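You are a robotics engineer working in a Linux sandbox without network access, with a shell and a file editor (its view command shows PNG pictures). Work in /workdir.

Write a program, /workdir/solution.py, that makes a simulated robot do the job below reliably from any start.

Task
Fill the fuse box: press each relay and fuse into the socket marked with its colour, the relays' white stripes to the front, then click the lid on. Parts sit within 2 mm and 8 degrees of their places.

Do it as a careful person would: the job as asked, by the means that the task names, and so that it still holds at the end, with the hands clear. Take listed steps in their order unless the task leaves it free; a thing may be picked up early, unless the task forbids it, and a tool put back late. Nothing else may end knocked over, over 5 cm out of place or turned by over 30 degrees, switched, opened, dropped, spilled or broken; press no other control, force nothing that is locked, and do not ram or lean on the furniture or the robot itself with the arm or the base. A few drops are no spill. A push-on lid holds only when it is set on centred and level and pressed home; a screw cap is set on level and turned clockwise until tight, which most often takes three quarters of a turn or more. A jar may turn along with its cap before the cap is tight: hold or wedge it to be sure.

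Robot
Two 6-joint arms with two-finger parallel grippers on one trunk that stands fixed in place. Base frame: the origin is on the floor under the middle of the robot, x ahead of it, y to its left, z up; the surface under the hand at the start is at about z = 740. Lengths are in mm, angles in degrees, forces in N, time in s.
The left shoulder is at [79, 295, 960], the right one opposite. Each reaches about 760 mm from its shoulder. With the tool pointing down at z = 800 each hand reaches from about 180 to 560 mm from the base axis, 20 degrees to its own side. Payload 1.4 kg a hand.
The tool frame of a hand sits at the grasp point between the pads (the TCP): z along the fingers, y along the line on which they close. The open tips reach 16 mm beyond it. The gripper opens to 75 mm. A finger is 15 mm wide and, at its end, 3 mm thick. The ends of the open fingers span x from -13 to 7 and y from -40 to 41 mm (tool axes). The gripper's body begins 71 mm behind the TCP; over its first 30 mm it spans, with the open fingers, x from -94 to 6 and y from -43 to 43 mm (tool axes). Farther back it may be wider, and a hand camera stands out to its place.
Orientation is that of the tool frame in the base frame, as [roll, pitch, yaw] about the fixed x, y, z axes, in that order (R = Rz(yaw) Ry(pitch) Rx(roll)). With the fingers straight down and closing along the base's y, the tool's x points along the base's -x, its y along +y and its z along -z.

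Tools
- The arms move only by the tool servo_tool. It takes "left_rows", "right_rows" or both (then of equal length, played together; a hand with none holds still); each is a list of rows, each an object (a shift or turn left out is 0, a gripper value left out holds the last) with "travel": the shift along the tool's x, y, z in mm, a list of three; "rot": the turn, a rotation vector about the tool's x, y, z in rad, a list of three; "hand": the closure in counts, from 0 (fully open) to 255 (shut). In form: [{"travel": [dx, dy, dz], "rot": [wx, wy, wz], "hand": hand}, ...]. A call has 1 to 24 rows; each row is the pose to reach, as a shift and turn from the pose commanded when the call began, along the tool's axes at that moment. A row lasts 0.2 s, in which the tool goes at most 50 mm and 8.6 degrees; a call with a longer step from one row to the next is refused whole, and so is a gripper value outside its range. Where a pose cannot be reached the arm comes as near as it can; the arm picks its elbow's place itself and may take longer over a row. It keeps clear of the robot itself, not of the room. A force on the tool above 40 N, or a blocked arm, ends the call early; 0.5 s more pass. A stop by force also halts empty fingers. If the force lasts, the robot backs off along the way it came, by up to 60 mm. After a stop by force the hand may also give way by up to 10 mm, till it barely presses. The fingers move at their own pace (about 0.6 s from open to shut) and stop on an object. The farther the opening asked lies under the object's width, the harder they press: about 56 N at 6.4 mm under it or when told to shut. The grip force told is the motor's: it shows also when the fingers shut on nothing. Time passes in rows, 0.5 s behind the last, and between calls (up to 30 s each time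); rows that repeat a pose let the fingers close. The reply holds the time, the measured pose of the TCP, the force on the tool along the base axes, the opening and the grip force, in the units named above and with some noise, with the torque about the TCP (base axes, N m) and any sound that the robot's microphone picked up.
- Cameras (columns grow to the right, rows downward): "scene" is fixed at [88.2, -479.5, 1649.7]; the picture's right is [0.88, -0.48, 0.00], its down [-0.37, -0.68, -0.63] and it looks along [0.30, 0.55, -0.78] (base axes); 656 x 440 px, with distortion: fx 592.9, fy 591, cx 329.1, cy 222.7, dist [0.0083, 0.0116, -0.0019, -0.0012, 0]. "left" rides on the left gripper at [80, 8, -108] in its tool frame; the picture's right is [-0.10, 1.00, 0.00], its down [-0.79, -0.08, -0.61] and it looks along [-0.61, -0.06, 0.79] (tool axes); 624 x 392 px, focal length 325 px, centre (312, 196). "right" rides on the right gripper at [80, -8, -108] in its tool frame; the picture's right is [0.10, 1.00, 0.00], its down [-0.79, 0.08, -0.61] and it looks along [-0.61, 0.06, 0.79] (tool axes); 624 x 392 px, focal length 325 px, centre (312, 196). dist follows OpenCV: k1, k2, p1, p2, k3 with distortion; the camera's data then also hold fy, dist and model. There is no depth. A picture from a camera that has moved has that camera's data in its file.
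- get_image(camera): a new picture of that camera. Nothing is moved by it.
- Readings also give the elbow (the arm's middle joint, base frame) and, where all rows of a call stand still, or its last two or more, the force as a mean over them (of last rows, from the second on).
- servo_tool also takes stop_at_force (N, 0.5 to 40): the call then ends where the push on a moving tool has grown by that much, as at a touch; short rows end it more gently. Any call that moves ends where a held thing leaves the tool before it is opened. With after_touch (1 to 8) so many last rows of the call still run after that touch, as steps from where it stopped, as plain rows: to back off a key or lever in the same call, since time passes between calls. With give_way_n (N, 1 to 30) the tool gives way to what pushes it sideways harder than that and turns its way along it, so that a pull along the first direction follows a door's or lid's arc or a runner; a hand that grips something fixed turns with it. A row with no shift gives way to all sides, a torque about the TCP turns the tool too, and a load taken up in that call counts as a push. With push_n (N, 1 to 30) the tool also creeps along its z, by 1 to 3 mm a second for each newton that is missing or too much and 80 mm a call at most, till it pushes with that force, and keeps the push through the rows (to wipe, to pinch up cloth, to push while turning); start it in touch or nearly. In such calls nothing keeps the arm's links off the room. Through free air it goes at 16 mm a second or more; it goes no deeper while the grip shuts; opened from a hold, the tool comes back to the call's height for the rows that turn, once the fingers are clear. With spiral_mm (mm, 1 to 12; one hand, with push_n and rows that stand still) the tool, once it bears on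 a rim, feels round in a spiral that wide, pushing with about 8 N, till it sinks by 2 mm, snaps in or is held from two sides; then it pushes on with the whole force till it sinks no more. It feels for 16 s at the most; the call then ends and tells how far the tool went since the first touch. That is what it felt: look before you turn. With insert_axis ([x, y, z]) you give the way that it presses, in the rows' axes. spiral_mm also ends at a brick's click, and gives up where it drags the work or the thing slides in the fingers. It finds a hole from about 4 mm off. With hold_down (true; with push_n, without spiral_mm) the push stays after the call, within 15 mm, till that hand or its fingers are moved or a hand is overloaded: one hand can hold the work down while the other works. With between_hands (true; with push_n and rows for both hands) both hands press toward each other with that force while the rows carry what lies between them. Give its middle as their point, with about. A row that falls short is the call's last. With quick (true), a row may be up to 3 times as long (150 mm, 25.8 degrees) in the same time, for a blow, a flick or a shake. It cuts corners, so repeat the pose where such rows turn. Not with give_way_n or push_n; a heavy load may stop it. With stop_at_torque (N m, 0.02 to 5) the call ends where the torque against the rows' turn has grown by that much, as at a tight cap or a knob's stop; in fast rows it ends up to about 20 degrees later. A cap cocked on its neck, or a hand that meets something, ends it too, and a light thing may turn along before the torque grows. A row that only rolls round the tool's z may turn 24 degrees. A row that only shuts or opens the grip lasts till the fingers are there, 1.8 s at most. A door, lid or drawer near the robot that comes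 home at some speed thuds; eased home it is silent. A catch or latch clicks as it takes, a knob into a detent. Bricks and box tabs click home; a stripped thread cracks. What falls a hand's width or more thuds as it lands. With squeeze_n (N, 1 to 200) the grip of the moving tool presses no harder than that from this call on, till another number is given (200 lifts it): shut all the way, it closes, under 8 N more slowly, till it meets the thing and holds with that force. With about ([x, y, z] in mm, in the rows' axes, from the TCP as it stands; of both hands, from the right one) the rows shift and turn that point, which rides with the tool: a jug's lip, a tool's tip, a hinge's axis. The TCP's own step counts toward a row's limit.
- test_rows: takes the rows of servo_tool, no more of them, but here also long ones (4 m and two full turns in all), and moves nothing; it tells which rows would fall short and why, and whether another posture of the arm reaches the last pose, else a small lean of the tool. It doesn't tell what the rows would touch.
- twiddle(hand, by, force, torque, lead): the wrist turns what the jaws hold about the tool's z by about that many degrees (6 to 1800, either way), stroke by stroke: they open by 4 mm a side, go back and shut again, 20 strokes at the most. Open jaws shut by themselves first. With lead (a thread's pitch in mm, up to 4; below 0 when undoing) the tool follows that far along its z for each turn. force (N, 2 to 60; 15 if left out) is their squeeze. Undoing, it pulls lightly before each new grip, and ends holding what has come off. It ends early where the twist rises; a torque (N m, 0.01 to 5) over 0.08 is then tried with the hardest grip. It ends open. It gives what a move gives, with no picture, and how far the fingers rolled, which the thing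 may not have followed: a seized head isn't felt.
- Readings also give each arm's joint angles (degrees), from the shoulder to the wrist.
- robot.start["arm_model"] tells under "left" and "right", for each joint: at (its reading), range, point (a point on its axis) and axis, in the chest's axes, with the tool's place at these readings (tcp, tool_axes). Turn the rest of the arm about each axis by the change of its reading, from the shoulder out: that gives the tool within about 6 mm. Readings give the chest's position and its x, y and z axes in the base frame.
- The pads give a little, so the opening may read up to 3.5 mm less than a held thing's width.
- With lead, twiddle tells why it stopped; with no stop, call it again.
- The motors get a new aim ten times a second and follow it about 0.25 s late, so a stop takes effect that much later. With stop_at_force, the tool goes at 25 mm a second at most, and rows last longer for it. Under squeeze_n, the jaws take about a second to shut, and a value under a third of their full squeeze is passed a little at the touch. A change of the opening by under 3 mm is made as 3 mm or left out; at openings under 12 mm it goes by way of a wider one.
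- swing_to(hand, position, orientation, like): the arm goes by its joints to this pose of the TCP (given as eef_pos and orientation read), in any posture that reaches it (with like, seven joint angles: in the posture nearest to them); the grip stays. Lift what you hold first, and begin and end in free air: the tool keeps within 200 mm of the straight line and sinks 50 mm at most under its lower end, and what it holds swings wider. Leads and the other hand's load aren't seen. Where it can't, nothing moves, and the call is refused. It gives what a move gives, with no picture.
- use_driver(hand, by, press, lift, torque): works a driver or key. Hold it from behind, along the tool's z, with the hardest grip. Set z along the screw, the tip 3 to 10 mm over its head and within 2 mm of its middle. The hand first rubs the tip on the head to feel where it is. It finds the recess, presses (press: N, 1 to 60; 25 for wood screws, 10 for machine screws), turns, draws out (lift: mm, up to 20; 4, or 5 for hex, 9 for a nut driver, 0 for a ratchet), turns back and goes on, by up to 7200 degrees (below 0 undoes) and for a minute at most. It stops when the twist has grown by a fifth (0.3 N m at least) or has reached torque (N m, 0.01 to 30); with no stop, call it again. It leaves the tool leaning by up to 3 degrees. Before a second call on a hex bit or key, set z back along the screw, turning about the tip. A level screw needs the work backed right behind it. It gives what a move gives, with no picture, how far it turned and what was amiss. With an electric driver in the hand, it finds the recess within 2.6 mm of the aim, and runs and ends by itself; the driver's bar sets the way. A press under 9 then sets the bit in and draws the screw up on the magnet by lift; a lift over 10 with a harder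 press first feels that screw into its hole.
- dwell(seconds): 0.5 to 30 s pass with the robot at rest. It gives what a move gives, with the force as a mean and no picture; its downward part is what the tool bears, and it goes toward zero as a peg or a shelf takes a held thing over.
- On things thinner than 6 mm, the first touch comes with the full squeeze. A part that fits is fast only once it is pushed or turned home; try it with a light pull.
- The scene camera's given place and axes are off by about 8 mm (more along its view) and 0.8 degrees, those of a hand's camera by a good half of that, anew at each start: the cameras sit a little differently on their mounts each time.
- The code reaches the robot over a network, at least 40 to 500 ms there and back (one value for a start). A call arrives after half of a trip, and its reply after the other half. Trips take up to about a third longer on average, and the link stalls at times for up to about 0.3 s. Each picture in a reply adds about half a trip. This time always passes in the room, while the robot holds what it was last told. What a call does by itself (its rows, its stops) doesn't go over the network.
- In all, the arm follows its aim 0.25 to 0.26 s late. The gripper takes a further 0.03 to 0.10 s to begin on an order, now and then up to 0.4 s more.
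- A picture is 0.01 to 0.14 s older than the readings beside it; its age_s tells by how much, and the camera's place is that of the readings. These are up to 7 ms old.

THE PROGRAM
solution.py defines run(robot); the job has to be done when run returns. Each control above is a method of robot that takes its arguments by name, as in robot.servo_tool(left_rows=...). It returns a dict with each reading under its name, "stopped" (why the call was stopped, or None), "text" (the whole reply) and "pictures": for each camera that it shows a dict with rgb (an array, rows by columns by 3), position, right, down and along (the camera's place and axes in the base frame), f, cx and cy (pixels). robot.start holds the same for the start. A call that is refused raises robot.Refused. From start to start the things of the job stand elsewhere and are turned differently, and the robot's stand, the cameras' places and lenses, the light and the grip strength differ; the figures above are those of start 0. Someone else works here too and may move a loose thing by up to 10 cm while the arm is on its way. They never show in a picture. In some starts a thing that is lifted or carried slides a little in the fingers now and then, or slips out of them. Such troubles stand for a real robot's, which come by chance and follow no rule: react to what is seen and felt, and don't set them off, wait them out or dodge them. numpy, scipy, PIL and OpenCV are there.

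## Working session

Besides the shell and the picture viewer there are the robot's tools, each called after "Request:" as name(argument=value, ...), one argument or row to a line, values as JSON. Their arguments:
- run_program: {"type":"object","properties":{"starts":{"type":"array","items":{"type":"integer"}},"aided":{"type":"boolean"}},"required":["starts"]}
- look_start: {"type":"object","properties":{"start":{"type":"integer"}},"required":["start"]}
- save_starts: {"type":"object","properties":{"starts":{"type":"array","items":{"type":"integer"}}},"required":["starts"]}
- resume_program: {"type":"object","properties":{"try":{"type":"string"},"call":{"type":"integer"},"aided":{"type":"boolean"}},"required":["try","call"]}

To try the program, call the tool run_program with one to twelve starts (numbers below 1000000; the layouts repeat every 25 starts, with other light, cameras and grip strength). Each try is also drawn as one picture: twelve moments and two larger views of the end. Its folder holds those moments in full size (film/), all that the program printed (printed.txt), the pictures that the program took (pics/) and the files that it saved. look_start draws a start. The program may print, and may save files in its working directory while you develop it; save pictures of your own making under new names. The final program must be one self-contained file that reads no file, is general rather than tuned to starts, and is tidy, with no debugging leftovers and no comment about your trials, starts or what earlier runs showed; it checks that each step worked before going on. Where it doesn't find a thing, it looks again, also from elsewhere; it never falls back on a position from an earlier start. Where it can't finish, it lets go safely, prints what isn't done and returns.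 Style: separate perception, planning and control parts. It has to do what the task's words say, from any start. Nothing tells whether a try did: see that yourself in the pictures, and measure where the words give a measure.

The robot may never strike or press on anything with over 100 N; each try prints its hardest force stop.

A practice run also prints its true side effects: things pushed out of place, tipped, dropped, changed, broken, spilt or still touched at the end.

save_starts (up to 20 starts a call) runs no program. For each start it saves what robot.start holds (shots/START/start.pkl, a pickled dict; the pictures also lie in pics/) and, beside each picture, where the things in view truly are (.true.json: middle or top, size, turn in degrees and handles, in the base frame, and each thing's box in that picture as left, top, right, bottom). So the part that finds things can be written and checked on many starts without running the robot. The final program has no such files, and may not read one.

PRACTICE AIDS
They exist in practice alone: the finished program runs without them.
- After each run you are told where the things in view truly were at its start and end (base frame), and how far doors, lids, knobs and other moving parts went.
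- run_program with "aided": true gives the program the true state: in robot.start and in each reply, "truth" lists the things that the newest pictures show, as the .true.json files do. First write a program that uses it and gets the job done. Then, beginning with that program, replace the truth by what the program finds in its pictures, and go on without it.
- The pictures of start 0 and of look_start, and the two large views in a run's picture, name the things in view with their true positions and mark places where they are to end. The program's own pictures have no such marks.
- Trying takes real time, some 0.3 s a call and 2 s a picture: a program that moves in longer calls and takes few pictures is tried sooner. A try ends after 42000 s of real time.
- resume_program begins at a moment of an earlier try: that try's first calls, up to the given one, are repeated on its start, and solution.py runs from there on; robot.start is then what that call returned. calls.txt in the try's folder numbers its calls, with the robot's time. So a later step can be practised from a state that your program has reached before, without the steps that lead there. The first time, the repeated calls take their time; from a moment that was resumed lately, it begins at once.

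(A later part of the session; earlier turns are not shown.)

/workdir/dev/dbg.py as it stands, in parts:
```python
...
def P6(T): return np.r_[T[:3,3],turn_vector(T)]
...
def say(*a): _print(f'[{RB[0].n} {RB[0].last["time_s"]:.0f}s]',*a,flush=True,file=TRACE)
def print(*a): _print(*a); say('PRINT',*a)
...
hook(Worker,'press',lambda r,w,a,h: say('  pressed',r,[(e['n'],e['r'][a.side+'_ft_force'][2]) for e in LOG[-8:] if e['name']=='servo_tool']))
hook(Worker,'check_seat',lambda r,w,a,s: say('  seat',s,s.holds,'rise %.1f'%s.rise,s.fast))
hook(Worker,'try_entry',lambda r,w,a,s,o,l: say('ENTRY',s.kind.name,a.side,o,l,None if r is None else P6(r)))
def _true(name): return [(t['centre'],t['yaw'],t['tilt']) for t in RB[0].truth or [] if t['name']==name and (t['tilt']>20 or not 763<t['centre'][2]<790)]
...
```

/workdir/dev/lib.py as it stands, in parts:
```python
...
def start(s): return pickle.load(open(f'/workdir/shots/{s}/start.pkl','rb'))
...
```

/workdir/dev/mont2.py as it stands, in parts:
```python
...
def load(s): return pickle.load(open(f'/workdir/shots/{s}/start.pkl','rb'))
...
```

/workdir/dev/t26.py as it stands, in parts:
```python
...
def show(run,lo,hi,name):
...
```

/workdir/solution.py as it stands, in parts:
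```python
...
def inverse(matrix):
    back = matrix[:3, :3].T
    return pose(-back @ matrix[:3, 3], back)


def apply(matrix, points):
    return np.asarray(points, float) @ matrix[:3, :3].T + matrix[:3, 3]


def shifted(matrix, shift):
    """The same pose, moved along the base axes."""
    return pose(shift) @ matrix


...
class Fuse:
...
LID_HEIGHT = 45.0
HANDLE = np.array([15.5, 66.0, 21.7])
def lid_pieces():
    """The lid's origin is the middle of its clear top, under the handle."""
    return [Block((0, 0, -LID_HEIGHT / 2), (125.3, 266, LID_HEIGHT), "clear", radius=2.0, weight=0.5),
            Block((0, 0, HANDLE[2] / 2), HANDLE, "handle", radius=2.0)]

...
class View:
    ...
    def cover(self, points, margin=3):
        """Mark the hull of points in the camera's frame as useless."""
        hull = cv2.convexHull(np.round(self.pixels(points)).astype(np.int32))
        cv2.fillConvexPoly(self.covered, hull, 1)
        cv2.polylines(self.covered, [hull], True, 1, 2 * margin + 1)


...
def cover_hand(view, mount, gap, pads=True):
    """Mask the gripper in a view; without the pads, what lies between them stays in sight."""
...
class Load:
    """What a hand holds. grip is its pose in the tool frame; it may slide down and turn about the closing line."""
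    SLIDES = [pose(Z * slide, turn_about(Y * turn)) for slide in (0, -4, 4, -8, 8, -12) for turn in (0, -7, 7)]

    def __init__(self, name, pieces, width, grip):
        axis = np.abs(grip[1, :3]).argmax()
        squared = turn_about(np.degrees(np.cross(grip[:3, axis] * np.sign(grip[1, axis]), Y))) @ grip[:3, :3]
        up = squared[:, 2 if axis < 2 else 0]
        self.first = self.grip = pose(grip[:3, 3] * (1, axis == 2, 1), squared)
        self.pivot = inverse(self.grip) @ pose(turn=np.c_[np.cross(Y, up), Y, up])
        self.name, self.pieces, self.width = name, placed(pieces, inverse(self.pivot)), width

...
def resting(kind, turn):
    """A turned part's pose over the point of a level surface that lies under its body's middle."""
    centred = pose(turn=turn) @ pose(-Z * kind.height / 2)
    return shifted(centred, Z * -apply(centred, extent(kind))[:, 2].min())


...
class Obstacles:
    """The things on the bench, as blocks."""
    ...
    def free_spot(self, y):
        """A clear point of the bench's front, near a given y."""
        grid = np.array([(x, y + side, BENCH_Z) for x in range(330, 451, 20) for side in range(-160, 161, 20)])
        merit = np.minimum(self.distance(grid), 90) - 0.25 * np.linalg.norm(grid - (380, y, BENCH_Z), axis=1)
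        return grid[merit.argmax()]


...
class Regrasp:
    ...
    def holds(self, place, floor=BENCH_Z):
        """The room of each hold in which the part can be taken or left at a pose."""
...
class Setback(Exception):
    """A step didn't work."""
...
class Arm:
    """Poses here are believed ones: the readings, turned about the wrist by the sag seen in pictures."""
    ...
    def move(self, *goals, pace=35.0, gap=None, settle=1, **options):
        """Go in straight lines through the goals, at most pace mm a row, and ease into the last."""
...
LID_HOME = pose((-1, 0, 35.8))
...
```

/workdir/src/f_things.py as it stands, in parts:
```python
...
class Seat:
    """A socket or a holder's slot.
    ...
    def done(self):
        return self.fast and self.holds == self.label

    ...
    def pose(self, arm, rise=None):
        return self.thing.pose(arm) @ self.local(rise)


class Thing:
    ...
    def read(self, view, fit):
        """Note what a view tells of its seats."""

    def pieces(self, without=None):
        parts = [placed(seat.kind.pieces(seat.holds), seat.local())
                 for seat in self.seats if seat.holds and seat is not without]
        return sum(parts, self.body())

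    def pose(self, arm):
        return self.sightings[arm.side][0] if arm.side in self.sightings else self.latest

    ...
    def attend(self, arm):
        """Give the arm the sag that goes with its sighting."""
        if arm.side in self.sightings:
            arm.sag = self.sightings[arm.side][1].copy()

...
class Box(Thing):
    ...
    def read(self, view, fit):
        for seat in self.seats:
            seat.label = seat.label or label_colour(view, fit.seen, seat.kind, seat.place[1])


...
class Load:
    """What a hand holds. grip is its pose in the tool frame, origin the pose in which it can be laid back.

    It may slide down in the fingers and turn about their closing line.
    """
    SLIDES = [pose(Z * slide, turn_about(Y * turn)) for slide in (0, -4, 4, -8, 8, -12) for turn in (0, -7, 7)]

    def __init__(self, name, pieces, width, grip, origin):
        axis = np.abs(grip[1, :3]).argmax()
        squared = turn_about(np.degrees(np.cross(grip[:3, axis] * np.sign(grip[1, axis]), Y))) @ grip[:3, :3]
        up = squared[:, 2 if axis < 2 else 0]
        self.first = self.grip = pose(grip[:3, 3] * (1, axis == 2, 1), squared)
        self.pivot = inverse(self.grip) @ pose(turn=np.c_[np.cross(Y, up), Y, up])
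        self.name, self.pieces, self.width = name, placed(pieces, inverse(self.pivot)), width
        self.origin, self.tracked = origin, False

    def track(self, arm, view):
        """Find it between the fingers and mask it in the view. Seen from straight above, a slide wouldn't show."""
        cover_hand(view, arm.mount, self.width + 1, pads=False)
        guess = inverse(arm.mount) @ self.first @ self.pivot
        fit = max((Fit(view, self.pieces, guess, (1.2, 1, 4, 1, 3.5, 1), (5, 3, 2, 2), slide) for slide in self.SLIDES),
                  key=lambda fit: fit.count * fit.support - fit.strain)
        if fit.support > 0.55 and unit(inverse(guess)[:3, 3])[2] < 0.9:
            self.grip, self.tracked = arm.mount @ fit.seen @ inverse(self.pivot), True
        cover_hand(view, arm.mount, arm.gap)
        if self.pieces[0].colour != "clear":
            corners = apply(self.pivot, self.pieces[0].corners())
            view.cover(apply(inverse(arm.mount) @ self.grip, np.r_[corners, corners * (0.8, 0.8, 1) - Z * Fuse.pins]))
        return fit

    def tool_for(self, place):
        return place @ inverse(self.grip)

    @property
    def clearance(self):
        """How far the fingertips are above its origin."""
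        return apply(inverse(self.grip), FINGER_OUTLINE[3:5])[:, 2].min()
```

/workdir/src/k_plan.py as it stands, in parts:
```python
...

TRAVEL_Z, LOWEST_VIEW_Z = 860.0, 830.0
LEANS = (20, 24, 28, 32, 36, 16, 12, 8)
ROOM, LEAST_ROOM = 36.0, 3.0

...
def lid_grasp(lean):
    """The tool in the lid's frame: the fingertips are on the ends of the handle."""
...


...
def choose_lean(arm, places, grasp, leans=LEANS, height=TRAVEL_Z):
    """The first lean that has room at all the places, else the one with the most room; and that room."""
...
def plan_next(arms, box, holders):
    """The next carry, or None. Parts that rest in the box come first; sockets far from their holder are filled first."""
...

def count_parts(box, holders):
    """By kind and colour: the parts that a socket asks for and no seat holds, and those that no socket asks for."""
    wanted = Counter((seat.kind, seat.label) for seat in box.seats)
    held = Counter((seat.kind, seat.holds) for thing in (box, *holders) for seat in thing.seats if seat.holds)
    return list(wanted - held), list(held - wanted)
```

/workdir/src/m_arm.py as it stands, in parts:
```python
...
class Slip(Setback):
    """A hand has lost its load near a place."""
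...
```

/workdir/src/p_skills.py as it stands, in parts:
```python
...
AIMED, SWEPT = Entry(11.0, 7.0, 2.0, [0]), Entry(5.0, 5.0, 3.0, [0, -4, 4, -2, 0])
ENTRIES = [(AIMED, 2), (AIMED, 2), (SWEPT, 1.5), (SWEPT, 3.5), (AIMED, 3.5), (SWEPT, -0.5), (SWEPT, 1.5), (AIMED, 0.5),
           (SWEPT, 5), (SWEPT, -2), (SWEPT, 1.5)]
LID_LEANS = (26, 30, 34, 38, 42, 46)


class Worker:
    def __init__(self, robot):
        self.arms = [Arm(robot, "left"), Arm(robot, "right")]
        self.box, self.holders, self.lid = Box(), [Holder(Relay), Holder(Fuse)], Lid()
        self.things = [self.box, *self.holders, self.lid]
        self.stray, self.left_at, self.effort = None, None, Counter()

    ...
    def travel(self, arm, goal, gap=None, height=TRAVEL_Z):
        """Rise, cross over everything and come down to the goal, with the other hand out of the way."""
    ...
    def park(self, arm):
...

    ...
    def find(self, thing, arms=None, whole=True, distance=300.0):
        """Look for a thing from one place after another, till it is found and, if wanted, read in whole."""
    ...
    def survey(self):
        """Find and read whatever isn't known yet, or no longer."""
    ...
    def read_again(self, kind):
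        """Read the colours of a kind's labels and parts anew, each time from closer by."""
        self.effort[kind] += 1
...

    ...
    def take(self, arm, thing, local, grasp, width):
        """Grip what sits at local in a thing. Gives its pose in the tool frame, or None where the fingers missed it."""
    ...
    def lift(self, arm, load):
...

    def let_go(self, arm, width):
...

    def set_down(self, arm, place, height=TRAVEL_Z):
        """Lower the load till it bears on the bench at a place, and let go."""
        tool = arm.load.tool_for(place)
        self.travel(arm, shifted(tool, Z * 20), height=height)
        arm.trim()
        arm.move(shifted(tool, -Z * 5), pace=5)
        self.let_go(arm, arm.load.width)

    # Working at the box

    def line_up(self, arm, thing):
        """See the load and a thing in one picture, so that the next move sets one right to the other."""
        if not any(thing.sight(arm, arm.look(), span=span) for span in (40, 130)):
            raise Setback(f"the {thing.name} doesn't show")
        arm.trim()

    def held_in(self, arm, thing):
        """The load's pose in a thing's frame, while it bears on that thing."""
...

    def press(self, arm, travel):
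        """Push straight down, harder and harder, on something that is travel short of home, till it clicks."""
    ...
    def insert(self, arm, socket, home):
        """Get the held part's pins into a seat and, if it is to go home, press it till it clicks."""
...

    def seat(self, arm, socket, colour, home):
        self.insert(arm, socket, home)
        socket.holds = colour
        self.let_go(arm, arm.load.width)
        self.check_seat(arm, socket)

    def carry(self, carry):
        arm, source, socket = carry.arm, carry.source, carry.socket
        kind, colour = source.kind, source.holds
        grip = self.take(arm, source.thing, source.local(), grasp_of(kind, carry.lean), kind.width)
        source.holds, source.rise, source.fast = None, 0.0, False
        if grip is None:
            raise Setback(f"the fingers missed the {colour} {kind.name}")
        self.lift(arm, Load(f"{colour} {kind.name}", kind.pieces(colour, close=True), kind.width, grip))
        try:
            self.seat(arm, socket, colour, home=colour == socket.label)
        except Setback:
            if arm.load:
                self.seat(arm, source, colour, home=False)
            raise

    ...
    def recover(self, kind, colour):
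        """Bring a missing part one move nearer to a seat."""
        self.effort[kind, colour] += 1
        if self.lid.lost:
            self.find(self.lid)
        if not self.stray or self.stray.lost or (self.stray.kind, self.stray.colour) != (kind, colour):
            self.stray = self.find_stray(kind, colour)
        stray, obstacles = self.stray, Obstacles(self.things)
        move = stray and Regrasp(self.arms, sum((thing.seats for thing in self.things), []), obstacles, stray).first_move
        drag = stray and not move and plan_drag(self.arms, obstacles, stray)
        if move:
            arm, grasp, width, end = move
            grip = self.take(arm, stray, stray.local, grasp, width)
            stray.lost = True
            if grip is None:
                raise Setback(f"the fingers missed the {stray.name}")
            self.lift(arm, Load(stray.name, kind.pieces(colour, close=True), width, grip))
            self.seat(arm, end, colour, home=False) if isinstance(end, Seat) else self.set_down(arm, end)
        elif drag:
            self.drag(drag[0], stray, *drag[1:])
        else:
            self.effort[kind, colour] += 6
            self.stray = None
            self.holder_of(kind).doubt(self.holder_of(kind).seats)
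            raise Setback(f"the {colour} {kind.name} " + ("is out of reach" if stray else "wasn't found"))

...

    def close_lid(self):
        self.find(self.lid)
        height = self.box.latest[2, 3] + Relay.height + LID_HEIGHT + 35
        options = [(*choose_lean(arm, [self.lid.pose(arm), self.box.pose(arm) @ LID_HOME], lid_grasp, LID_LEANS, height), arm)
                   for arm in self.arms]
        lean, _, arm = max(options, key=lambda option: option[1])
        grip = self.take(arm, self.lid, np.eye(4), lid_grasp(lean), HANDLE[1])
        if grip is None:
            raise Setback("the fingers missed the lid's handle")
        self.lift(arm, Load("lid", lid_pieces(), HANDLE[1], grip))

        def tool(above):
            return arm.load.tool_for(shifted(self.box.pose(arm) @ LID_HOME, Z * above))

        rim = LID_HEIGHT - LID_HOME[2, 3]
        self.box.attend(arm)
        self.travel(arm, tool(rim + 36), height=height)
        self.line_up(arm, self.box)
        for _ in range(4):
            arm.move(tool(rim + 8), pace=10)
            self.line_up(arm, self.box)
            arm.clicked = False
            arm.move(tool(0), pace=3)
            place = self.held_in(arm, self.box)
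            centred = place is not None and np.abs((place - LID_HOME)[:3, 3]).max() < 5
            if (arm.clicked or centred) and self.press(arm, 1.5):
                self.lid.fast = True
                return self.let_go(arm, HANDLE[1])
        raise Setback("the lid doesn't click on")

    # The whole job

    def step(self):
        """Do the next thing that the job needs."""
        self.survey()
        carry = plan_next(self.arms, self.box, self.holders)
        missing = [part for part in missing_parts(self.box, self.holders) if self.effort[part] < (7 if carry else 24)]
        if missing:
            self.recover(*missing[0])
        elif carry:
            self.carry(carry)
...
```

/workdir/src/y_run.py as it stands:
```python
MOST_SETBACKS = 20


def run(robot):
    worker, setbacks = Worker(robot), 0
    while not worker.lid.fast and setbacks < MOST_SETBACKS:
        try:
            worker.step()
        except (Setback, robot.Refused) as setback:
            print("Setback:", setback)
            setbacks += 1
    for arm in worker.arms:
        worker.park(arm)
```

```bash
cd /workdir; python - <<'EOF'
def sub(path, old, new, count=1):
    s=open(path).read()
    assert s.count(old)>=1, (path, old)
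    open(path,'w').write(s.replace(old,new,count))
f='src/f_things.py'
sub(f,'''    """What a hand holds. grip is its pose in the tool frame, origin the pose in which it can be laid back.

    It may slide down in the fingers and turn about their closing line.
    """''','''    """What a hand holds. grip is its pose in the tool frame; it may slide down and turn about the closing line."""''')
sub(f,'width, grip, origin):','width, grip):')
sub(f,'self.origin, self.tracked = origin, False','self.tracked = False')
sub(f,'''        """Find it between the fingers and mask it in the view. Seen from straight above, a slide wouldn't show."""''',
'''        """Find it between the fingers. Seen from straight above, a slide wouldn't show."""''')
sub(f,'''        cover_hand(view, arm.mount, arm.gap)
        if self.pieces[0].colour != "clear":
            corners = apply(self.pivot, self.pieces[0].corners())
            view.cover(apply(inverse(arm.mount) @ self.grip, np.r_[corners, corners * (0.8, 0.8, 1) - Z * Fuse.pins]))
        return fit

    def tool_for(self, place):
        return place @ inverse(self.grip)

''','''        cover_hand(view, arm.mount, arm.gap)
        return fit

    def tool_for(self, place):
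        return place @ inverse(self.grip)


class HeldPart(Load):
    def __init__(self, kind, colour, width, grip):
        super().__init__(f"{colour} {kind.name}", kind.pieces(colour, close=True), width, grip)
        self.kind, self.colour = kind, colour

    def track(self, arm, view):
        """Find it between the fingers and mask it, with its pins, in the view."""
        fit = super().track(arm, view)
        corners = apply(self.pivot, self.pieces[0].corners())
        view.cover(apply(inverse(arm.mount) @ self.grip, np.r_[corners, corners * (0.8, 0.8, 1) - Z * self.kind.pins]))
        return fit

''')
sub('src/k_plan.py','TRAVEL_Z, LOWEST_VIEW_Z = 860.0, 830.0\nLEANS = (20, 24, 28, 32, 36, 16, 12, 8)\n',
 'TRAVEL_Z, LID_TRAVEL_Z, LOWEST_VIEW_Z = 860.0, 882.0, 830.0\nLEANS, LID_LEANS = (20, 24, 28, 32, 36, 16, 12, 8), (26, 30, 34, 38, 42, 46)\n')
sub('src/k_plan.py','''def count_parts(''','''def plan_lid(arms, box, lid):
    """The arm that has the most room to bring the lid onto the box, and its grasp."""
    options = [(*choose_lean(arm, [lid.pose(arm), box.pose(arm) @ LID_HOME], lid_grasp, LID_LEANS, LID_TRAVEL_Z), arm)
               for arm in arms]
    lean, _, arm = max(options, key=lambda option: option[1])
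    return arm, lid_grasp(lean)


def count_parts(''')
f='src/p_skills.py'
sub(f,'LID_LEANS = (26, 30, 34, 38, 42, 46)\n','')
sub(f,'''    def seat(self, arm, socket, colour, home):
        self.insert(arm, socket, home)
        socket.holds = colour
''','''    def seat(self, arm, socket, home=False):
        self.insert(arm, socket, home)
        socket.holds = arm.load.colour
''')
sub(f,'''        self.lift(arm, Load(f"{colour} {kind.name}", kind.pieces(colour, close=True), kind.width, grip))
        try:
            self.seat(arm, socket, colour, home=colour == socket.label)
        except Setback:
            if arm.load:
                self.seat(arm, source, colour, home=False)
''','''        self.lift(arm, HeldPart(kind, colour, kind.width, grip))
        try:
            self.seat(arm, socket, home=colour == socket.label)
        except Setback:
            if arm.load:
                self.seat(arm, source)
''')
sub(f,'''            self.lift(arm, Load(stray.name, kind.pieces(colour, close=True), width, grip))
            self.seat(arm, end, colour, home=False) if isinstance(end, Seat) else self.set_down(arm, end)
''','''            self.lift(arm, HeldPart(kind, colour, width, grip))
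            if isinstance(end, Seat):
                self.seat(arm, end)
            else:
                self.set_down(arm, end)
''')
sub(f,'''    # Working at the box
''','''    def free_hands(self):
        """Lay down what a failed step has left in a hand: the lid at its place, a part on a free spot of the bench."""
        for arm in self.arms:
            if isinstance(arm.load, HeldPart):
                held = arm.tool @ arm.load.grip
                self.set_down(arm, shifted(resting(arm.load.kind, held[:3, :3]), Obstacles(self.things).free_spot(held[1, 3])))
            elif arm.load:
                self.set_down(arm, self.lid.pose(arm), LID_TRAVEL_Z)

    # Working at the box
''')
s=open(f).read()
a=s.index('    def close_lid(')
s=s[:a]+'''    def close_lid(self):
        self.find(self.lid)
        arm, grasp = plan_lid(self.arms, self.box, self.lid)
        grip = self.take(arm, self.lid, np.eye(4), grasp, HANDLE[1])
        if grip is None:
            raise Setback("the fingers missed the lid's handle")
        self.lift(arm, Load("lid", lid_pieces(), HANDLE[1], grip))

        def tool(above):
            return arm.load.tool_for(shifted(self.box.pose(arm) @ LID_HOME, Z * above))

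        rim = LID_HEIGHT - LID_HOME[2, 3]
        self.box.attend(arm)
        self.travel(arm, tool(rim + 36), height=LID_TRAVEL_Z)
        self.line_up(arm, self.box)
        for _ in range(4):
            arm.move(tool(rim + 8), pace=10)
            self.line_up(arm, self.box)
            arm.clicked = False
            arm.move(tool(0), pace=3)
            place = self.held_in(arm, self.box)
            centred = place is not None and np.abs((place - LID_HOME)[:3, 3]).max() < 5
            if (arm.clicked or centred) and self.press(arm, 1.5):
                self.lid.fast = True
                self.let_go(arm, HANDLE[1])
                return
        raise Setback("the lid doesn't click on")

    # The whole job

    def step(self):
        """Do the next thing that the job needs; false where there is nothing more that can be done."""
        self.free_hands()
        if self.lid.fast:
            return False
        self.survey()
        missing, spare = count_parts(self.box, self.holders)
        misread = [kind for kind, _ in missing if kind in dict(spare) and self.effort[kind] < 3]
        carry = plan_next(self.arms, self.box, self.holders)
        sought = [part for part in missing if self.effort[part] < (7 if carry else 24)]
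        if misread:
            self.read_again(misread[0])
        elif sought:
            self.recover(*sought[0])
        elif carry:
            self.carry(carry)
        elif all(seat.done for seat in self.box.seats):
            self.close_lid()
        else:
            return False
        return True

    def withdraw(self):
        self.free_hands()
        for arm in self.arms:
            self.park(arm)

    def undone(self):
        """What is left of the job, in words."""
        sockets = [f"{seat} isn't filled" for seat in self.box.seats if not seat.done]
        return sockets + ([] if self.lid.fast else ["the lid isn't on"])

'''
open(f,'w').write(s)
open('src/y_run.py','w').write('''
MOST_STEPS, MOST_SETBACKS_IN_A_ROW = 120, 12


def attempt(worker, action):
    """The result of an action; None after a setback."""
    try:
        return action()
    except (Setback, worker.robot.Refused) as setback:
        print(f"Setback: {setback}.")
        if isinstance(setback, Slip):
            worker.left_at = setback.place
        return None


def run(robot):
    worker, setbacks = Worker(robot), 0
    for _ in range(MOST_STEPS):
        going = attempt(worker, worker.step)
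        setbacks = setbacks + 1 if going is None else 0
        if going is False or setbacks == MOST_SETBACKS_IN_A_ROW:
            break
    attempt(worker, worker.withdraw)
    undone = worker.undone()
    print("Not done: " + "; ".join(undone) + "." if undone else "All relays and fuses are in and the lid is on.")
''')
sub(f,'''    def __init__(self, robot):
        self.arms = [Arm(robot, "left"), Arm(robot, "right")]''','''    def __init__(self, robot):
        self.robot, self.arms = robot, [Arm(robot, "left"), Arm(robot, "right")]''')
sub('dev/dbg.py',"lambda r,w,a,s,o,l: say('ENTRY',s.kind.name,a.side,o,l,None if r is None else P6(r)))","lambda r,w,a,s,e,o,l: say('ENTRY',s.kind.name,a.side,'swept' if e is SWEPT else 'aimed',o,l,None if r is None else P6(r)))\nhook(Worker,'feel_pins',lambda r,w,a,s: say('FELT',P6(inverse(a.load.first)@a.load.grip)))\nhook(Worker,'read_again',before=lambda w,k: say('READ AGAIN',k.name))")
sub('dev/dbg.py',"say('  seat',s,s.holds,","say('  seat',s,'(%s)'%s.label,s.holds,")
EOF
cat > dev/z_swept.py <<'EOF'

# experiment: the swept entry for everything
ENTRIES[:]=[(SWEPT,1.5),(SWEPT,1.5)]+ENTRIES
EOF
cat dev/mk.sh; dev/mk.sh dev/dbg.py dev/z_swept.py; python -c "import solution" && python -m pyflakes solution.py 2>&1 | head; rm -f trace.txt
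```

```text
#!/bin/bash
cd /workdir; cat src/[a-y]_*.py "$@" > solution.py; python -m py_compile solution.py
python3.13: No module named pyflakes
```

Request:
run_program(
  starts=[4,20,13,1,7,16],
  aided=true,
)

```text
start 4: the program ran to its end; ended at 1056 s after 477 calls; force stops 0; side effects: none; picture: runs/025_start4/film.png
truly, at the start (base frame, mm): grey relay middle [316.0, 321.0, 767.0], turned -73.0 degrees; black relay middle [334.0, 265.0, 767.0], turned -73.0 degrees; purple relay middle [363.0, 366.0, 767.0], turned -73.0 degrees; black relay middle [380.0, 310.0, 767.0], turned -73.0 degrees; grey relay middle [299.0, 376.0, 767.0], turned -73.0 degrees; orange fuse middle [589.0, -62.0, 744.0], turned -55.0 degrees; yellow fuse middle [292.0, -44.0, 765.0], turned -59.0 degrees; blue fuse middle [413.0, -132.0, 765.0], turned -59.0 degrees; green fuse middle [340.0, -123.0, 765.0], turned -59.0 degrees; red fuse middle [389.0, -93.0, 765.0], turned -59.0 degrees; yellow fuse middle [316.0, -84.0, 765.0], turned -59.0 degrees; orange fuse middle [366.0, -54.0, 765.0], turned -59.0 degrees; green fuse middle [364.0, -162.0, 765.0], turned -59.0 degrees; fuse box lid middle [590.0, 429.0, 773.0], turned -82.0 degrees; relay holder middle [344.0, 329.0, 750.0], turned -73.0 degrees; scrap tray middle [405.0, -670.0, 754.0], turned -90.0 degrees
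truly, at the end (base frame, mm): grey relay middle [552.0, 220.0, 783.0], turned -89.0 degrees; black relay middle [552.0, 170.0, 784.0], turned -90.0 degrees; purple relay middle [552.0, 120.0, 783.0], turned -90.0 degrees; black relay middle [552.0, 70.0, 784.0], turned -90.0 degrees; grey relay middle [552.0, 20.0, 784.0], turned -90.0 degrees; orange fuse middle [498.0, 227.0, 781.0], turned -90.0 degrees; yellow fuse middle [498.0, 74.0, 781.0], turned -90.0 degrees; blue fuse middle [498.0, 166.0, 781.0], turned -90.0 degrees; green fuse middle [498.0, 13.0, 781.0], turned -90.0 degrees; red fuse middle [498.0, 105.0, 781.0], turned -90.0 degrees; yellow fuse middle [498.0, 196.0, 781.0], turned -90.0 degrees; orange fuse middle [498.0, 44.0, 781.0], turned -90.0 degrees; green fuse middle [498.0, 135.0, 781.0], turned -90.0 degrees; fuse box lid middle [520.0, 120.0, 801.0], turned -90.0 degrees; relay holder middle [344.0, 329.0, 750.0], turned -73.0 degrees; scrap tray middle [405.0, -670.0, 754.0], turned -90.0 degrees
All relays and fuses are in and the lid is on.

start 20: the program ran to its end; ended at 836 s after 405 calls; force stops 0; side effects: none; picture: runs/025_start20/film.png
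truly, at the start (base frame, mm): grey relay middle [423.0, 257.0, 767.0], turned -62.0 degrees; black relay middle [450.0, 205.0, 767.0], turned -62.0 degrees; purple relay middle [461.0, 309.0, 767.0], turned -62.0 degrees; black relay middle [487.0, 258.0, 767.0], turned -62.0 degrees; grey relay middle [396.0, 308.0, 767.0], turned -62.0 degrees; orange fuse middle [607.0, -234.0, 765.0], turned -92.0 degrees; yellow fuse middle [483.0, -224.0, 744.0], turned 29.0 degrees; blue fuse middle [603.0, -372.0, 765.0], turned -92.0 degrees; green fuse middle [546.0, -325.0, 765.0], turned -92.0 degrees; red fuse middle [604.0, -326.0, 765.0], turned -92.0 degrees; yellow fuse middle [548.0, -279.0, 765.0], turned -92.0 degrees; orange fuse middle [606.0, -280.0, 765.0], turned -92.0 degrees; green fuse middle [545.0, -370.0, 765.0], turned -92.0 degrees; fuse box lid middle [627.0, 308.0, 773.0], turned -91.0 degrees; relay holder middle [448.0, 270.0, 750.0], turned -62.0 degrees; scrap tray middle [405.0, -770.0, 754.0], turned -90.0 degrees
truly, at the end (base frame, mm): grey relay middle [552.0, 120.0, 784.0], turned -90.0 degrees; black relay middle [552.0, -30.0, 784.0], turned -90.0 degrees; purple relay middle [552.0, 20.0, 783.0], turned -91.0 degrees; black relay middle [552.0, 70.0, 783.0], turned -90.0 degrees; grey relay middle [553.0, -80.0, 784.0], turned -90.0 degrees; orange fuse middle [498.0, 127.0, 781.0], turned -90.0 degrees; yellow fuse middle [498.0, 96.0, 781.0], turned -90.0 degrees; blue fuse middle [498.0, 66.0, 781.0], turned -90.0 degrees; green fuse middle [498.0, 35.0, 781.0], turned -90.0 degrees; red fuse middle [498.0, 5.0, 781.0], turned -90.0 degrees; yellow fuse middle [498.0, -26.0, 781.0], turned -90.0 degrees; orange fuse middle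 [498.0, -56.0, 781.0], turned -90.0 degrees; green fuse middle [498.0, -87.0, 781.0], turned -90.0 degrees; fuse box lid middle [520.0, 20.0, 801.0], turned -90.0 degrees; relay holder middle [449.0, 270.0, 750.0], turned -63.0 degrees; fuse holder middle [576.0, -302.0, 750.0], turned -92.0 degrees
All relays and fuses are in and the lid is on.

start 13: the program ran to its end; ended at 680 s after 353 calls; force stops 0; side effects: none; picture: runs/025_start13/film.png
truly, at the start (base frame, mm): grey relay middle [444.0, 302.0, 767.0], turned -97.0 degrees; black relay middle [436.0, 244.0, 767.0], turned -97.0 degrees; purple relay middle [505.0, 323.0, 767.0], turned -97.0 degrees; black relay middle [498.0, 266.0, 767.0], turned -97.0 degrees; grey relay middle [451.0, 360.0, 767.0], turned -97.0 degrees; orange fuse middle [396.0, -174.0, 765.0], turned -64.0 degrees; yellow fuse middle [344.0, -199.0, 765.0], turned -64.0 degrees; blue fuse middle [456.0, -299.0, 765.0], turned -64.0 degrees; green fuse middle [384.0, -282.0, 765.0], turned -64.0 degrees; red fuse middle [436.0, -257.0, 765.0], turned -64.0 degrees; yellow fuse middle [364.0, -241.0, 765.0], turned -64.0 degrees; orange fuse middle [416.0, -216.0, 765.0], turned -64.0 degrees; green fuse middle [403.0, -324.0, 765.0], turned -64.0 degrees; fuse box lid middle [627.0, 311.0, 773.0], turned -96.0 degrees; relay holder middle [473.0, 298.0, 750.0], turned -97.0 degrees; fuse holder middle [400.0, -249.0, 750.0], turned -64.0 degrees
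truly, at the end (base frame, mm): grey relay middle [552.0, 120.0, 783.0], turned -90.0 degrees; black relay middle [552.0, -30.0, 784.0], turned -90.0 degrees; purple relay middle [552.0, 20.0, 783.0], turned -91.0 degrees; black relay middle [552.0, 70.0, 783.0], turned -90.0 degrees; grey relay middle [552.0, -80.0, 784.0], turned -90.0 degrees; orange fuse middle [498.0, 127.0, 781.0], turned -90.0 degrees; yellow fuse middle [498.0, -26.0, 781.0], turned -90.0 degrees; blue fuse middle [498.0, 66.0, 781.0], turned -90.0 degrees; green fuse middle [498.0, 35.0, 781.0], turned -90.0 degrees; red fuse middle [498.0, 5.0, 781.0], turned -90.0 degrees; yellow fuse middle [498.0, 96.0, 781.0], turned -90.0 degrees; orange fuse middle [498.0, -56.0, 781.0], turned -90.0 degrees; green fuse middle [498.0, -87.0, 781.0], turned -90.0 degrees; fuse box lid middle [520.0, 20.0, 801.0], turned -90.0 degrees; relay holder middle [473.0, 298.0, 750.0], turned -97.0 degrees; fuse holder middle [400.0, -249.0, 750.0], turned -64.0 degrees
All relays and fuses are in and the lid is on.

start 1: the program ran to its end; ended at 685 s after 373 calls; force stops 0; side effects: none; picture: runs/025_start1/film.png
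truly, at the start (base frame, mm): grey relay middle [409.0, 232.0, 767.0], turned -52.0 degrees; black relay middle [444.0, 186.0, 767.0], turned -52.0 degrees; purple relay middle [436.0, 291.0, 767.0], turned -52.0 degrees; black relay middle [472.0, 245.0, 767.0], turned -52.0 degrees; grey relay middle [373.0, 278.0, 767.0], turned -52.0 degrees; orange fuse middle [590.0, -174.0, 765.0], turned -97.0 degrees; yellow fuse middle [532.0, -167.0, 765.0], turned -97.0 degrees; blue fuse middle [573.0, -311.0, 765.0], turned -97.0 degrees; green fuse middle [521.0, -259.0, 765.0], turned -97.0 degrees; red fuse middle [578.0, -266.0, 765.0], turned -97.0 degrees; yellow fuse middle [527.0, -213.0, 765.0], turned -97.0 degrees; orange fuse middle [584.0, -220.0, 765.0], turned -97.0 degrees; green fuse middle [515.0, -304.0, 765.0], turned -97.0 degrees; fuse box lid middle [609.0, 353.0, 773.0], turned -93.0 degrees; relay holder middle [431.0, 250.0, 750.0], turned -52.0 degrees; fuse holder middle [553.0, -239.0, 750.0], turned -97.0 degrees
truly, at the end (base frame, mm): grey relay middle [552.0, -80.0, 783.0], turned -90.0 degrees; black relay middle [552.0, -30.0, 784.0], turned -91.0 degrees; purple relay middle [552.0, 20.0, 784.0], turned -90.0 degrees; black relay middle [552.0, 69.0, 784.0], turned -90.0 degrees; grey relay middle [552.0, 120.0, 784.0], turned -90.0 degrees; orange fuse middle [498.0, 127.0, 781.0], turned -90.0 degrees; yellow fuse middle [498.0, 96.0, 781.0], turned -90.0 degrees; blue fuse middle [498.0, 66.0, 781.0], turned -90.0 degrees; green fuse middle [498.0, 35.0, 781.0], turned -90.0 degrees; red fuse middle [498.0, 5.0, 781.0], turned -90.0 degrees; yellow fuse middle [498.0, -26.0, 781.0], turned -90.0 degrees; orange fuse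 middle [498.0, -56.0, 781.0], turned -90.0 degrees; green fuse middle [498.0, -87.0, 781.0], turned -90.0 degrees; fuse box lid middle [520.0, 20.0, 801.0], turned -90.0 degrees; relay holder middle [432.0, 250.0, 750.0], turned -52.0 degrees; fuse holder middle [553.0, -240.0, 750.0], turned -97.0 degrees
All relays and fuses are in and the lid is on.

start 7: the program ran to its end; ended at 666 s after 360 calls; force stops 0; side effects: none; picture: runs/025_start7/film.png
truly, at the start (base frame, mm): grey relay middle [441.0, 302.0, 767.0], turned -104.0 degrees; black relay middle [427.0, 246.0, 767.0], turned -104.0 degrees; purple relay middle [504.0, 317.0, 767.0], turned -104.0 degrees; black relay middle [490.0, 260.0, 767.0], turned -104.0 degrees; grey relay middle [454.0, 359.0, 767.0], turned -104.0 degrees; orange fuse middle [536.0, -232.0, 765.0], turned -107.0 degrees; yellow fuse middle [481.0, -215.0, 765.0], turned -107.0 degrees; blue fuse middle [496.0, -364.0, 765.0], turned -107.0 degrees; green fuse middle [454.0, -303.0, 765.0], turned -107.0 degrees; red fuse middle [509.0, -320.0, 765.0], turned -107.0 degrees; yellow fuse middle [467.0, -259.0, 765.0], turned -107.0 degrees; orange fuse middle [523.0, -276.0, 765.0], turned -107.0 degrees; green fuse middle [440.0, -347.0, 765.0], turned -107.0 degrees; fuse box lid middle [622.0, 333.0, 773.0], turned -91.0 degrees; relay holder middle [469.0, 295.0, 750.0], turned -104.0 degrees; fuse holder middle [488.0, -289.0, 750.0], turned -107.0 degrees
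truly, at the end (base frame, mm): grey relay middle [552.0, 120.0, 784.0], turned -90.0 degrees; black relay middle [552.0, -30.0, 784.0], turned -90.0 degrees; purple relay middle [552.0, 20.0, 783.0], turned -90.0 degrees; black relay middle [552.0, 70.0, 784.0], turned -90.0 degrees; grey relay middle [552.0, -80.0, 783.0], turned -90.0 degrees; orange fuse middle [498.0, 127.0, 781.0], turned -90.0 degrees; yellow fuse middle [498.0, 96.0, 781.0], turned -90.0 degrees; blue fuse middle [498.0, 66.0, 781.0], turned -90.0 degrees; green fuse middle [498.0, 35.0, 781.0], turned -90.0 degrees; red fuse middle [498.0, 5.0, 781.0], turned -90.0 degrees; yellow fuse middle [498.0, -26.0, 781.0], turned -90.0 degrees; orange fuse middle [498.0, -56.0, 781.0], turned -90.0 degrees; green fuse middle [498.0, -87.0, 781.0], turned -90.0 degrees; fuse box lid middle [520.0, 20.0, 801.0], turned -90.0 degrees; relay holder middle [469.0, 295.0, 750.0], turned -104.0 degrees; fuse holder middle [488.0, -289.0, 750.0], turned -107.0 degrees
All relays and fuses are in and the lid is on.

start 16: the program ran to its end; ended at 639 s after 348 calls; force stops 0; side effects: none; picture: runs/025_start16/film.png
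truly, at the start (base frame, mm): grey relay middle [388.0, 271.0, 767.0], turned -112.0 degrees; black relay middle [366.0, 217.0, 767.0], turned -112.0 degrees; purple relay middle [452.0, 276.0, 767.0], turned -112.0 degrees; black relay middle [431.0, 222.0, 767.0], turned -112.0 degrees; grey relay middle [410.0, 325.0, 767.0], turned -112.0 degrees; orange fuse middle [602.0, -167.0, 765.0], turned -72.0 degrees; yellow fuse middle [546.0, -185.0, 765.0], turned -72.0 degrees; blue fuse middle [643.0, -299.0, 765.0], turned -72.0 degrees; green fuse middle [574.0, -273.0, 765.0], turned -72.0 degrees; red fuse middle [629.0, -255.0, 765.0], turned -72.0 degrees; yellow fuse middle [560.0, -229.0, 765.0], turned -72.0 degrees; orange fuse middle [615.0, -211.0, 765.0], turned -72.0 degrees; green fuse middle [588.0, -316.0, 765.0], turned -72.0 degrees; fuse box lid middle [617.0, 359.0, 773.0], turned 71.0 degrees; relay holder middle [415.0, 260.0, 750.0], turned -112.0 degrees; scrap tray middle [405.0, -770.0, 754.0], turned -90.0 degrees
truly, at the end (base frame, mm): grey relay middle [552.0, 120.0, 784.0], turned -90.0 degrees; black relay middle [552.0, -30.0, 784.0], turned -90.0 degrees; purple relay middle [552.0, 20.0, 783.0], turned -91.0 degrees; black relay middle [552.0, 70.0, 784.0], turned -90.0 degrees; grey relay middle [552.0, -80.0, 784.0], turned -89.0 degrees; orange fuse middle [498.0, 127.0, 781.0], turned -90.0 degrees; yellow fuse middle [498.0, 96.0, 781.0], turned -90.0 degrees; blue fuse middle [498.0, 66.0, 781.0], turned -90.0 degrees; green fuse middle [498.0, 35.0, 781.0], turned -90.0 degrees; red fuse middle [498.0, 5.0, 781.0], turned -90.0 degrees; yellow fuse middle [498.0, -26.0, 781.0], turned -90.0 degrees; orange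 fuse middle [498.0, -56.0, 781.0], turned -90.0 degrees; green fuse middle [498.0, -87.0, 781.0], turned -90.0 degrees; fuse box lid middle [520.0, 20.0, 801.0], turned 90.0 degrees; relay holder middle [415.0, 261.0, 750.0], turned -112.0 degrees; fuse holder middle [595.0, -241.0, 750.0], turned -72.0 degrees
All relays and fuses are in and the lid is on.
```

```bash
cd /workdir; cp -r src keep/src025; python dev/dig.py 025
```

```text
===== /workdir/runs/025_start1
[36 77s]   took [-1.37  0.85 -2.92  0.19  0.36  0.56] gap 27.3
[143 275s]   took [ 1.87  1.15  2.84 -0.06 -0.14 -0.34] gap 7.9
[199 379s]   took [ 1.11  0.31  3.48  0.29  0.01 -0.2 ] gap 7.9
[210 399s]   seat fuse place 2 of the fuse box (yellow) yellow rise 9.1 False
[289 537s]   held [ 2.23  0.76 -0.55 -0.33 -6.67  0.97] sup 0.82 69
[373 685s] PRINT All relays and fuses are in and the lid is on.
[373 685s] END cpu 59 pictures 116
entries [1, 1, 1, 2, 1, 1, 1, 1, 1, 1, 2, 1, 1, 1, 1, 1, 1]
===== /workdir/runs/025_start13
[353 680s] PRINT All relays and fuses are in and the lid is on.
[353 680s] END cpu 93 pictures 109
entries [1, 1, 1, 1, 2, 1, 1, 1, 1, 1, 1, 1, 1, 1, 1, 1]
===== /workdir/runs/025_start16
[158 291s]   took [ 0.43 -0.41  2.77  0.19  0.12  0.16] gap 7.8
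[348 639s] PRINT All relays and fuses are in and the lid is on.
[348 639s] END cpu 51 pictures 108
entries [1, 1, 1, 1, 1, 1, 1, 1, 1, 1, 1, 1, 1, 1, 1, 1]
===== /workdir/runs/025_start20
[12 29s] FOUND fuse holder [None, 'yellow', 'green', 'green', 'orange', 'orange', 'red', 'blue']
[18 41s]   identify [ 475.09 -234.71  740.  ] [ 473.28 -234.3   746.8     0.      0.     29.07]
[18 41s] STRAY yellow fuse (array([ 473.28, -234.3 ,  746.8 ,    0.  ,    0.  ,   29.07]), 'pins', array([-0.49,  0.87, -0.  ])) [([483.0, -224.0, 744.0], 29.0, 90)]
[18 41s] REGRASP ('right', 30.0, 'yaw 119 lean -22', '->', (array([ 370. , -161. ,  744.5]), array([-0., -1., -0.]), 'yaw -90 lean -22'), np.float64(-4.771108295633724))
[34 92s]   identify [ 373.95 -148.7   740.  ] [ 372.67 -148.96  745.31    0.      0.    179.74]
[34 92s] STRAY yellow fuse (array([ 372.67, -148.96,  745.31,    0.  ,    0.  ,  179.74]), 'pins', array([-0., -1., -0.])) [([383.0, -150.0, 744.0], 88.0, 90)]
[34 92s] REGRASP ('left', 30.0, 'yaw -90 lean 45', '->', 'fuse place 4 of the fuse box', np.float64(7.228891704366276))
[50 135s] FELT [0.   0.   0.45 0.   0.   0.  ]
[72 179s]   held [ 1.47 -0.32  1.84  0.24 -5.65 -0.18] sup 0.77 44
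[235 497s]   took [ 0.86  0.    2.96  0.12 -0.23  0.11] gap 7.8
[405 836s] PRINT All relays and fuses are in and the lid is on.
[405 836s] END cpu 85 pictures 126
entries [1, 1, 1, 2, 1, 2, 1, 1, 1, 1, 1, 1, 1, 1, 1, 1, 1]
===== /workdir/runs/025_start4
[2 3s] FOUND fuse box ['grey', 'black', 'purple', 'black', 'grey', None, 'yellow', 'blue', 'green', 'red', 'yellow', 'orange', 'green']
[14 35s] FOUND fuse holder ['yellow', 'yellow', 'green', 'green', None, 'orange', 'red', 'blue']
[20 48s]   identify [597.56 -61.7  740.  ] [594.68 -60.34 741.75   0.     0.    57.28]
[20 48s] STRAY orange fuse (array([594.68, -60.34, 741.75,   0.  ,   0.  ,  57.28]), 'pins', array([-0.84,  0.54, -0.  ])) [([589.0, -62.0, 744.0], -55.0, 90)]
[20 48s] REGRASP None
[20 48s] DRAG right yaw -0 lean 32 [-70.   0.   0.]
[33 83s]   identify [541.15 -72.55 740.  ] [538.34 -71.54 742.44   0.     0.    57.87]
[33 83s] STRAY orange fuse (array([538.34, -71.54, 742.44,   0.  ,   0.  ,  57.87]), 'pins', array([-0.85,  0.53, -0.  ])) [([531.0, -67.0, 744.0], -31.0, 90)]
[33 83s] REGRASP ('right', 30.0, 'yaw -32 lean 22', '->', (array([375.5 ,  90.47, 744.5 ]), array([ 0.5 , -0.87, -0.  ]), 'yaw 120 lean 22'), np.float64(16.72395414644545))
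[51 139s]   identify [379.83  97.04 740.  ] [ 381.     96.61  738.58   -0.     -0.   -149.75]
[51 139s] STRAY orange fuse (array([ 381.  ,   96.61,  738.58,   -0.  ,   -0.  , -149.75]), 'pins', array([ 0.5 , -0.86, -0.  ])) [([369.0, 90.0, 744.0], 121.0, 90)]
[51 139s] REGRASP ('left', 30.0, 'yaw -60 lean 45', '->', 'fuse place 4 of the fuse box', np.float64(28.72395414644545))
[66 176s] FELT [ 0.   -0.   -1.06  0.    0.    0.  ]
[88 224s]   held [ 0.51 -0.52  3.35  0.39 -1.04  0.14] sup 0.77 51
[91 228s]   seat fuse place 1 of the fuse box (orange) orange rise 8.1 False
[477 1055s] PRINT All relays and fuses are in and the lid is on.
[477 1055s] END cpu 102 pictures 151
entries [1, 1, 2, 2, 1, 1, 2, 1, 1, 1, 1, 1, 1, 1, 1, 1, 1, 1, 1, 1]
===== /workdir/runs/025_start7
[360 666s] PRINT All relays and fuses are in and the lid is on.
[360 666s] END cpu 48 pictures 111
entries [1, 1, 2, 1, 1, 1, 1, 1, 1, 1, 2, 1, 1, 1, 1, 1]
```

```bash
cd /workdir; grep -n -B14 -A3 "left the tool" runs/019_start13/trace.txt | cut -c1-220 | tail -30; grep -l "left the tool" runs/*/trace.txt runs/*/printed.txt 2>/dev/null; for r in 1 13 20 4 7; do grep -A0 "ENTRY" runs/025_start$r/trace.txt | awk '{print}' | cut -c1-170 | grep -E " (9\.[89]|1[0-9]\.)[0-9]* +-?[0-9.]+ +-?[0-9.]+ +-?[0-9.]+ *\]$"; done
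```

```text
268-[307 532s] VARIANT H fuse left 2 True
269-[310 536s]   held [ 1.28 -0.24  0.03 -0.49 -0.92  1.22] sup 0.97 59
270-[310 536s]   see fuse box left [512.98  16.19 778.28  -0.     0.    -0.32] sup 0.96 956 sag [-0.32  2.4 ]
271-[312 541s]   held [ 0.29 -0.63  0.48 -0.   -0.59 -0.42] sup 0.82 47
272-[312 541s]   inbox [-23.49 106.51   6.3    0.53   0.17  -1.  ] F [-1.1 -0.2  4.8] lead [ 0.09 -0.    0.64]
273-[312 541s] VARIANT E fuse left 3 True
274-[313 544s] REPLY ['heard: snap']
275-[314 545s]   pressed True [(308, -1.5), (309, 3.3), (311, 4.8), (313, 22.6), (314, 4.1)]
276-[317 548s]   see fuse box left [513.32  17.4  779.08  -0.     0.    -0.31] sup 0.92 1034 sag [-0.25  2.54]
277-[317 548s]   seat fuse socket 1 (orange) orange rise 0.0
278-[317 548s] CARRY right yellow from fuse holder (-29, 69) to fuse socket 6 (yellow) lean 20 room 34
279-[320 554s]   see fuse holder right [ 398.31 -257.37  759.17   -0.      0.     22.76] sup 0.86 367 sag [-2.36 -0.47]
280-[322 556s]   see fuse holder right [ 398.36 -258.36  759.05    0.     -0.     22.65] sup 0.87 447 sag [-2.4  -0.43]
281-[324 560s]   took [-1.16  0.25  0.39  0.26 -0.24 -0.02] gap 8.0
282:[326 564s] REPLY ['stopped in row 10 (right hand): the held thing left the tool; the commanded pose is now the measured one']
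283-[326 564s] PRINT it slipped out of the fingers
284-[326 564s] CARRY right yellow from fuse holder (-29, 23) to fuse socket 5 (red) lean 24 room 36
285-[328 567s]   see fuse holder right [ 400.59 -254.69  758.66   -0.      0.     23.18] sup 0.89 346 sag [-2.05 -0.64]
runs/019_start13/trace.txt
[85 166s] ENTRY relay left swept 1.5 [-5.    1.74] [ 1.68 -2.94 11.28 -0.04 -0.79 -0.71]
[224 420s] ENTRY fuse left swept 1.5 [-5.    1.06] [ 3.62 -0.77 12.3   0.19 -5.18 -0.96]
[106 194s] ENTRY relay left swept 1.5 [-5.    1.37] [ 0.04 -2.03 11.55 -0.3  -0.87 -0.16]
[109 253s] ENTRY relay right swept 1.5 [-5.   -1.19] [-1.07  1.46 11.67 -0.69  3.96  0.62]
[156 349s] ENTRY relay right swept 1.5 [-5.   -1.68] [ 1.58  2.32 11.32 -0.47 -0.76  0.5 ]
[322 675s] ENTRY fuse right swept 1.5 [-5.   -2.23] [ 0.23 -0.26  9.81 -0.77  1.09  0.23]
[105 254s] ENTRY fuse left swept 1.5 [-5.   -0.27] [ 2.19  0.92 11.78  2.57 -0.67 -0.83]
[130 310s] ENTRY relay left swept 1.5 [-5.   -0.31] [ 2.93 -0.41 11.67  0.7  -0.94 -0.21]
[193 441s] ENTRY relay left swept 1.5 [-5.    0.23] [ 3.59 -1.93 11.67  0.08 -0.93 -0.39]
[65 129s] ENTRY relay left swept 1.5 [-5.    2.55] [ 3.2  -2.67 11.8  -0.45 -3.06 -0.61]
[208 390s] ENTRY fuse left swept 1.5 [-5.    1.41] [-0.15 -0.52 10.    0.67 -2.65 -0.91]
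[228 427s] ENTRY fuse right swept 1.5 [-5.   -3.02] [ 0.01  2.1  11.44 -0.06 -0.89  0.25]
```

```bash
cd /workdir; cat > dev/z_drop2.py <<'EOF'

# experiment: lose parts on the way, then go on with the job
import random
DROP=dict(armed=False,left=0,rng=None,kinds=(Relay,),chance=1.0)
_play=Arm.play
def play(arm,goals,gap=None,**o):
    if DROP['armed'] and arm.load and len(goals)>9:
        DROP['armed']=False; k=DROP['rng'].randint(2,len(goals)-5); load=arm.load
        _play(arm,goals[:k]); arm.load=None
        _play(arm,goals[k:k+3],gap=load.width+8); say('DROP',load.name,'row',k,'of',len(goals),arm.tool[:3,3])
        _play(arm,[arm.goal]*2,gap=0)
        raise Slip(load,arm.tool[:3,3])
    return _play(arm,goals,gap,**o)
Arm.play=play
_carry=Worker.carry
def carry(w,c):
    DROP['go']=c.source.thing is not w.box and DROP['left']>0 and DROP['rng'].random()<DROP['chance']
    try: _carry(w,c)
    finally: DROP['go']=DROP['armed']=False
Worker.carry=carry
_lift=Worker.lift
def lift(w,arm,load):
    _lift(w,arm,load)
    if DROP.get('go'): DROP['armed']=True; DROP['left']-=1
Worker.lift=lift
_takes=Seat.takes
Seat.takes=lambda s,src: s.kind in DROP['kinds'] and _takes(s,src)
_run0=_run
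def _run(robot):
    DROP['rng']=random.Random(int(robot.start['left_eef_pos'][0]*10)); DROP['left']=4
    _run0(robot)
EOF
dev/mk.sh dev/dbg.py dev/z_drop2.py
```

```text
(no output)
```

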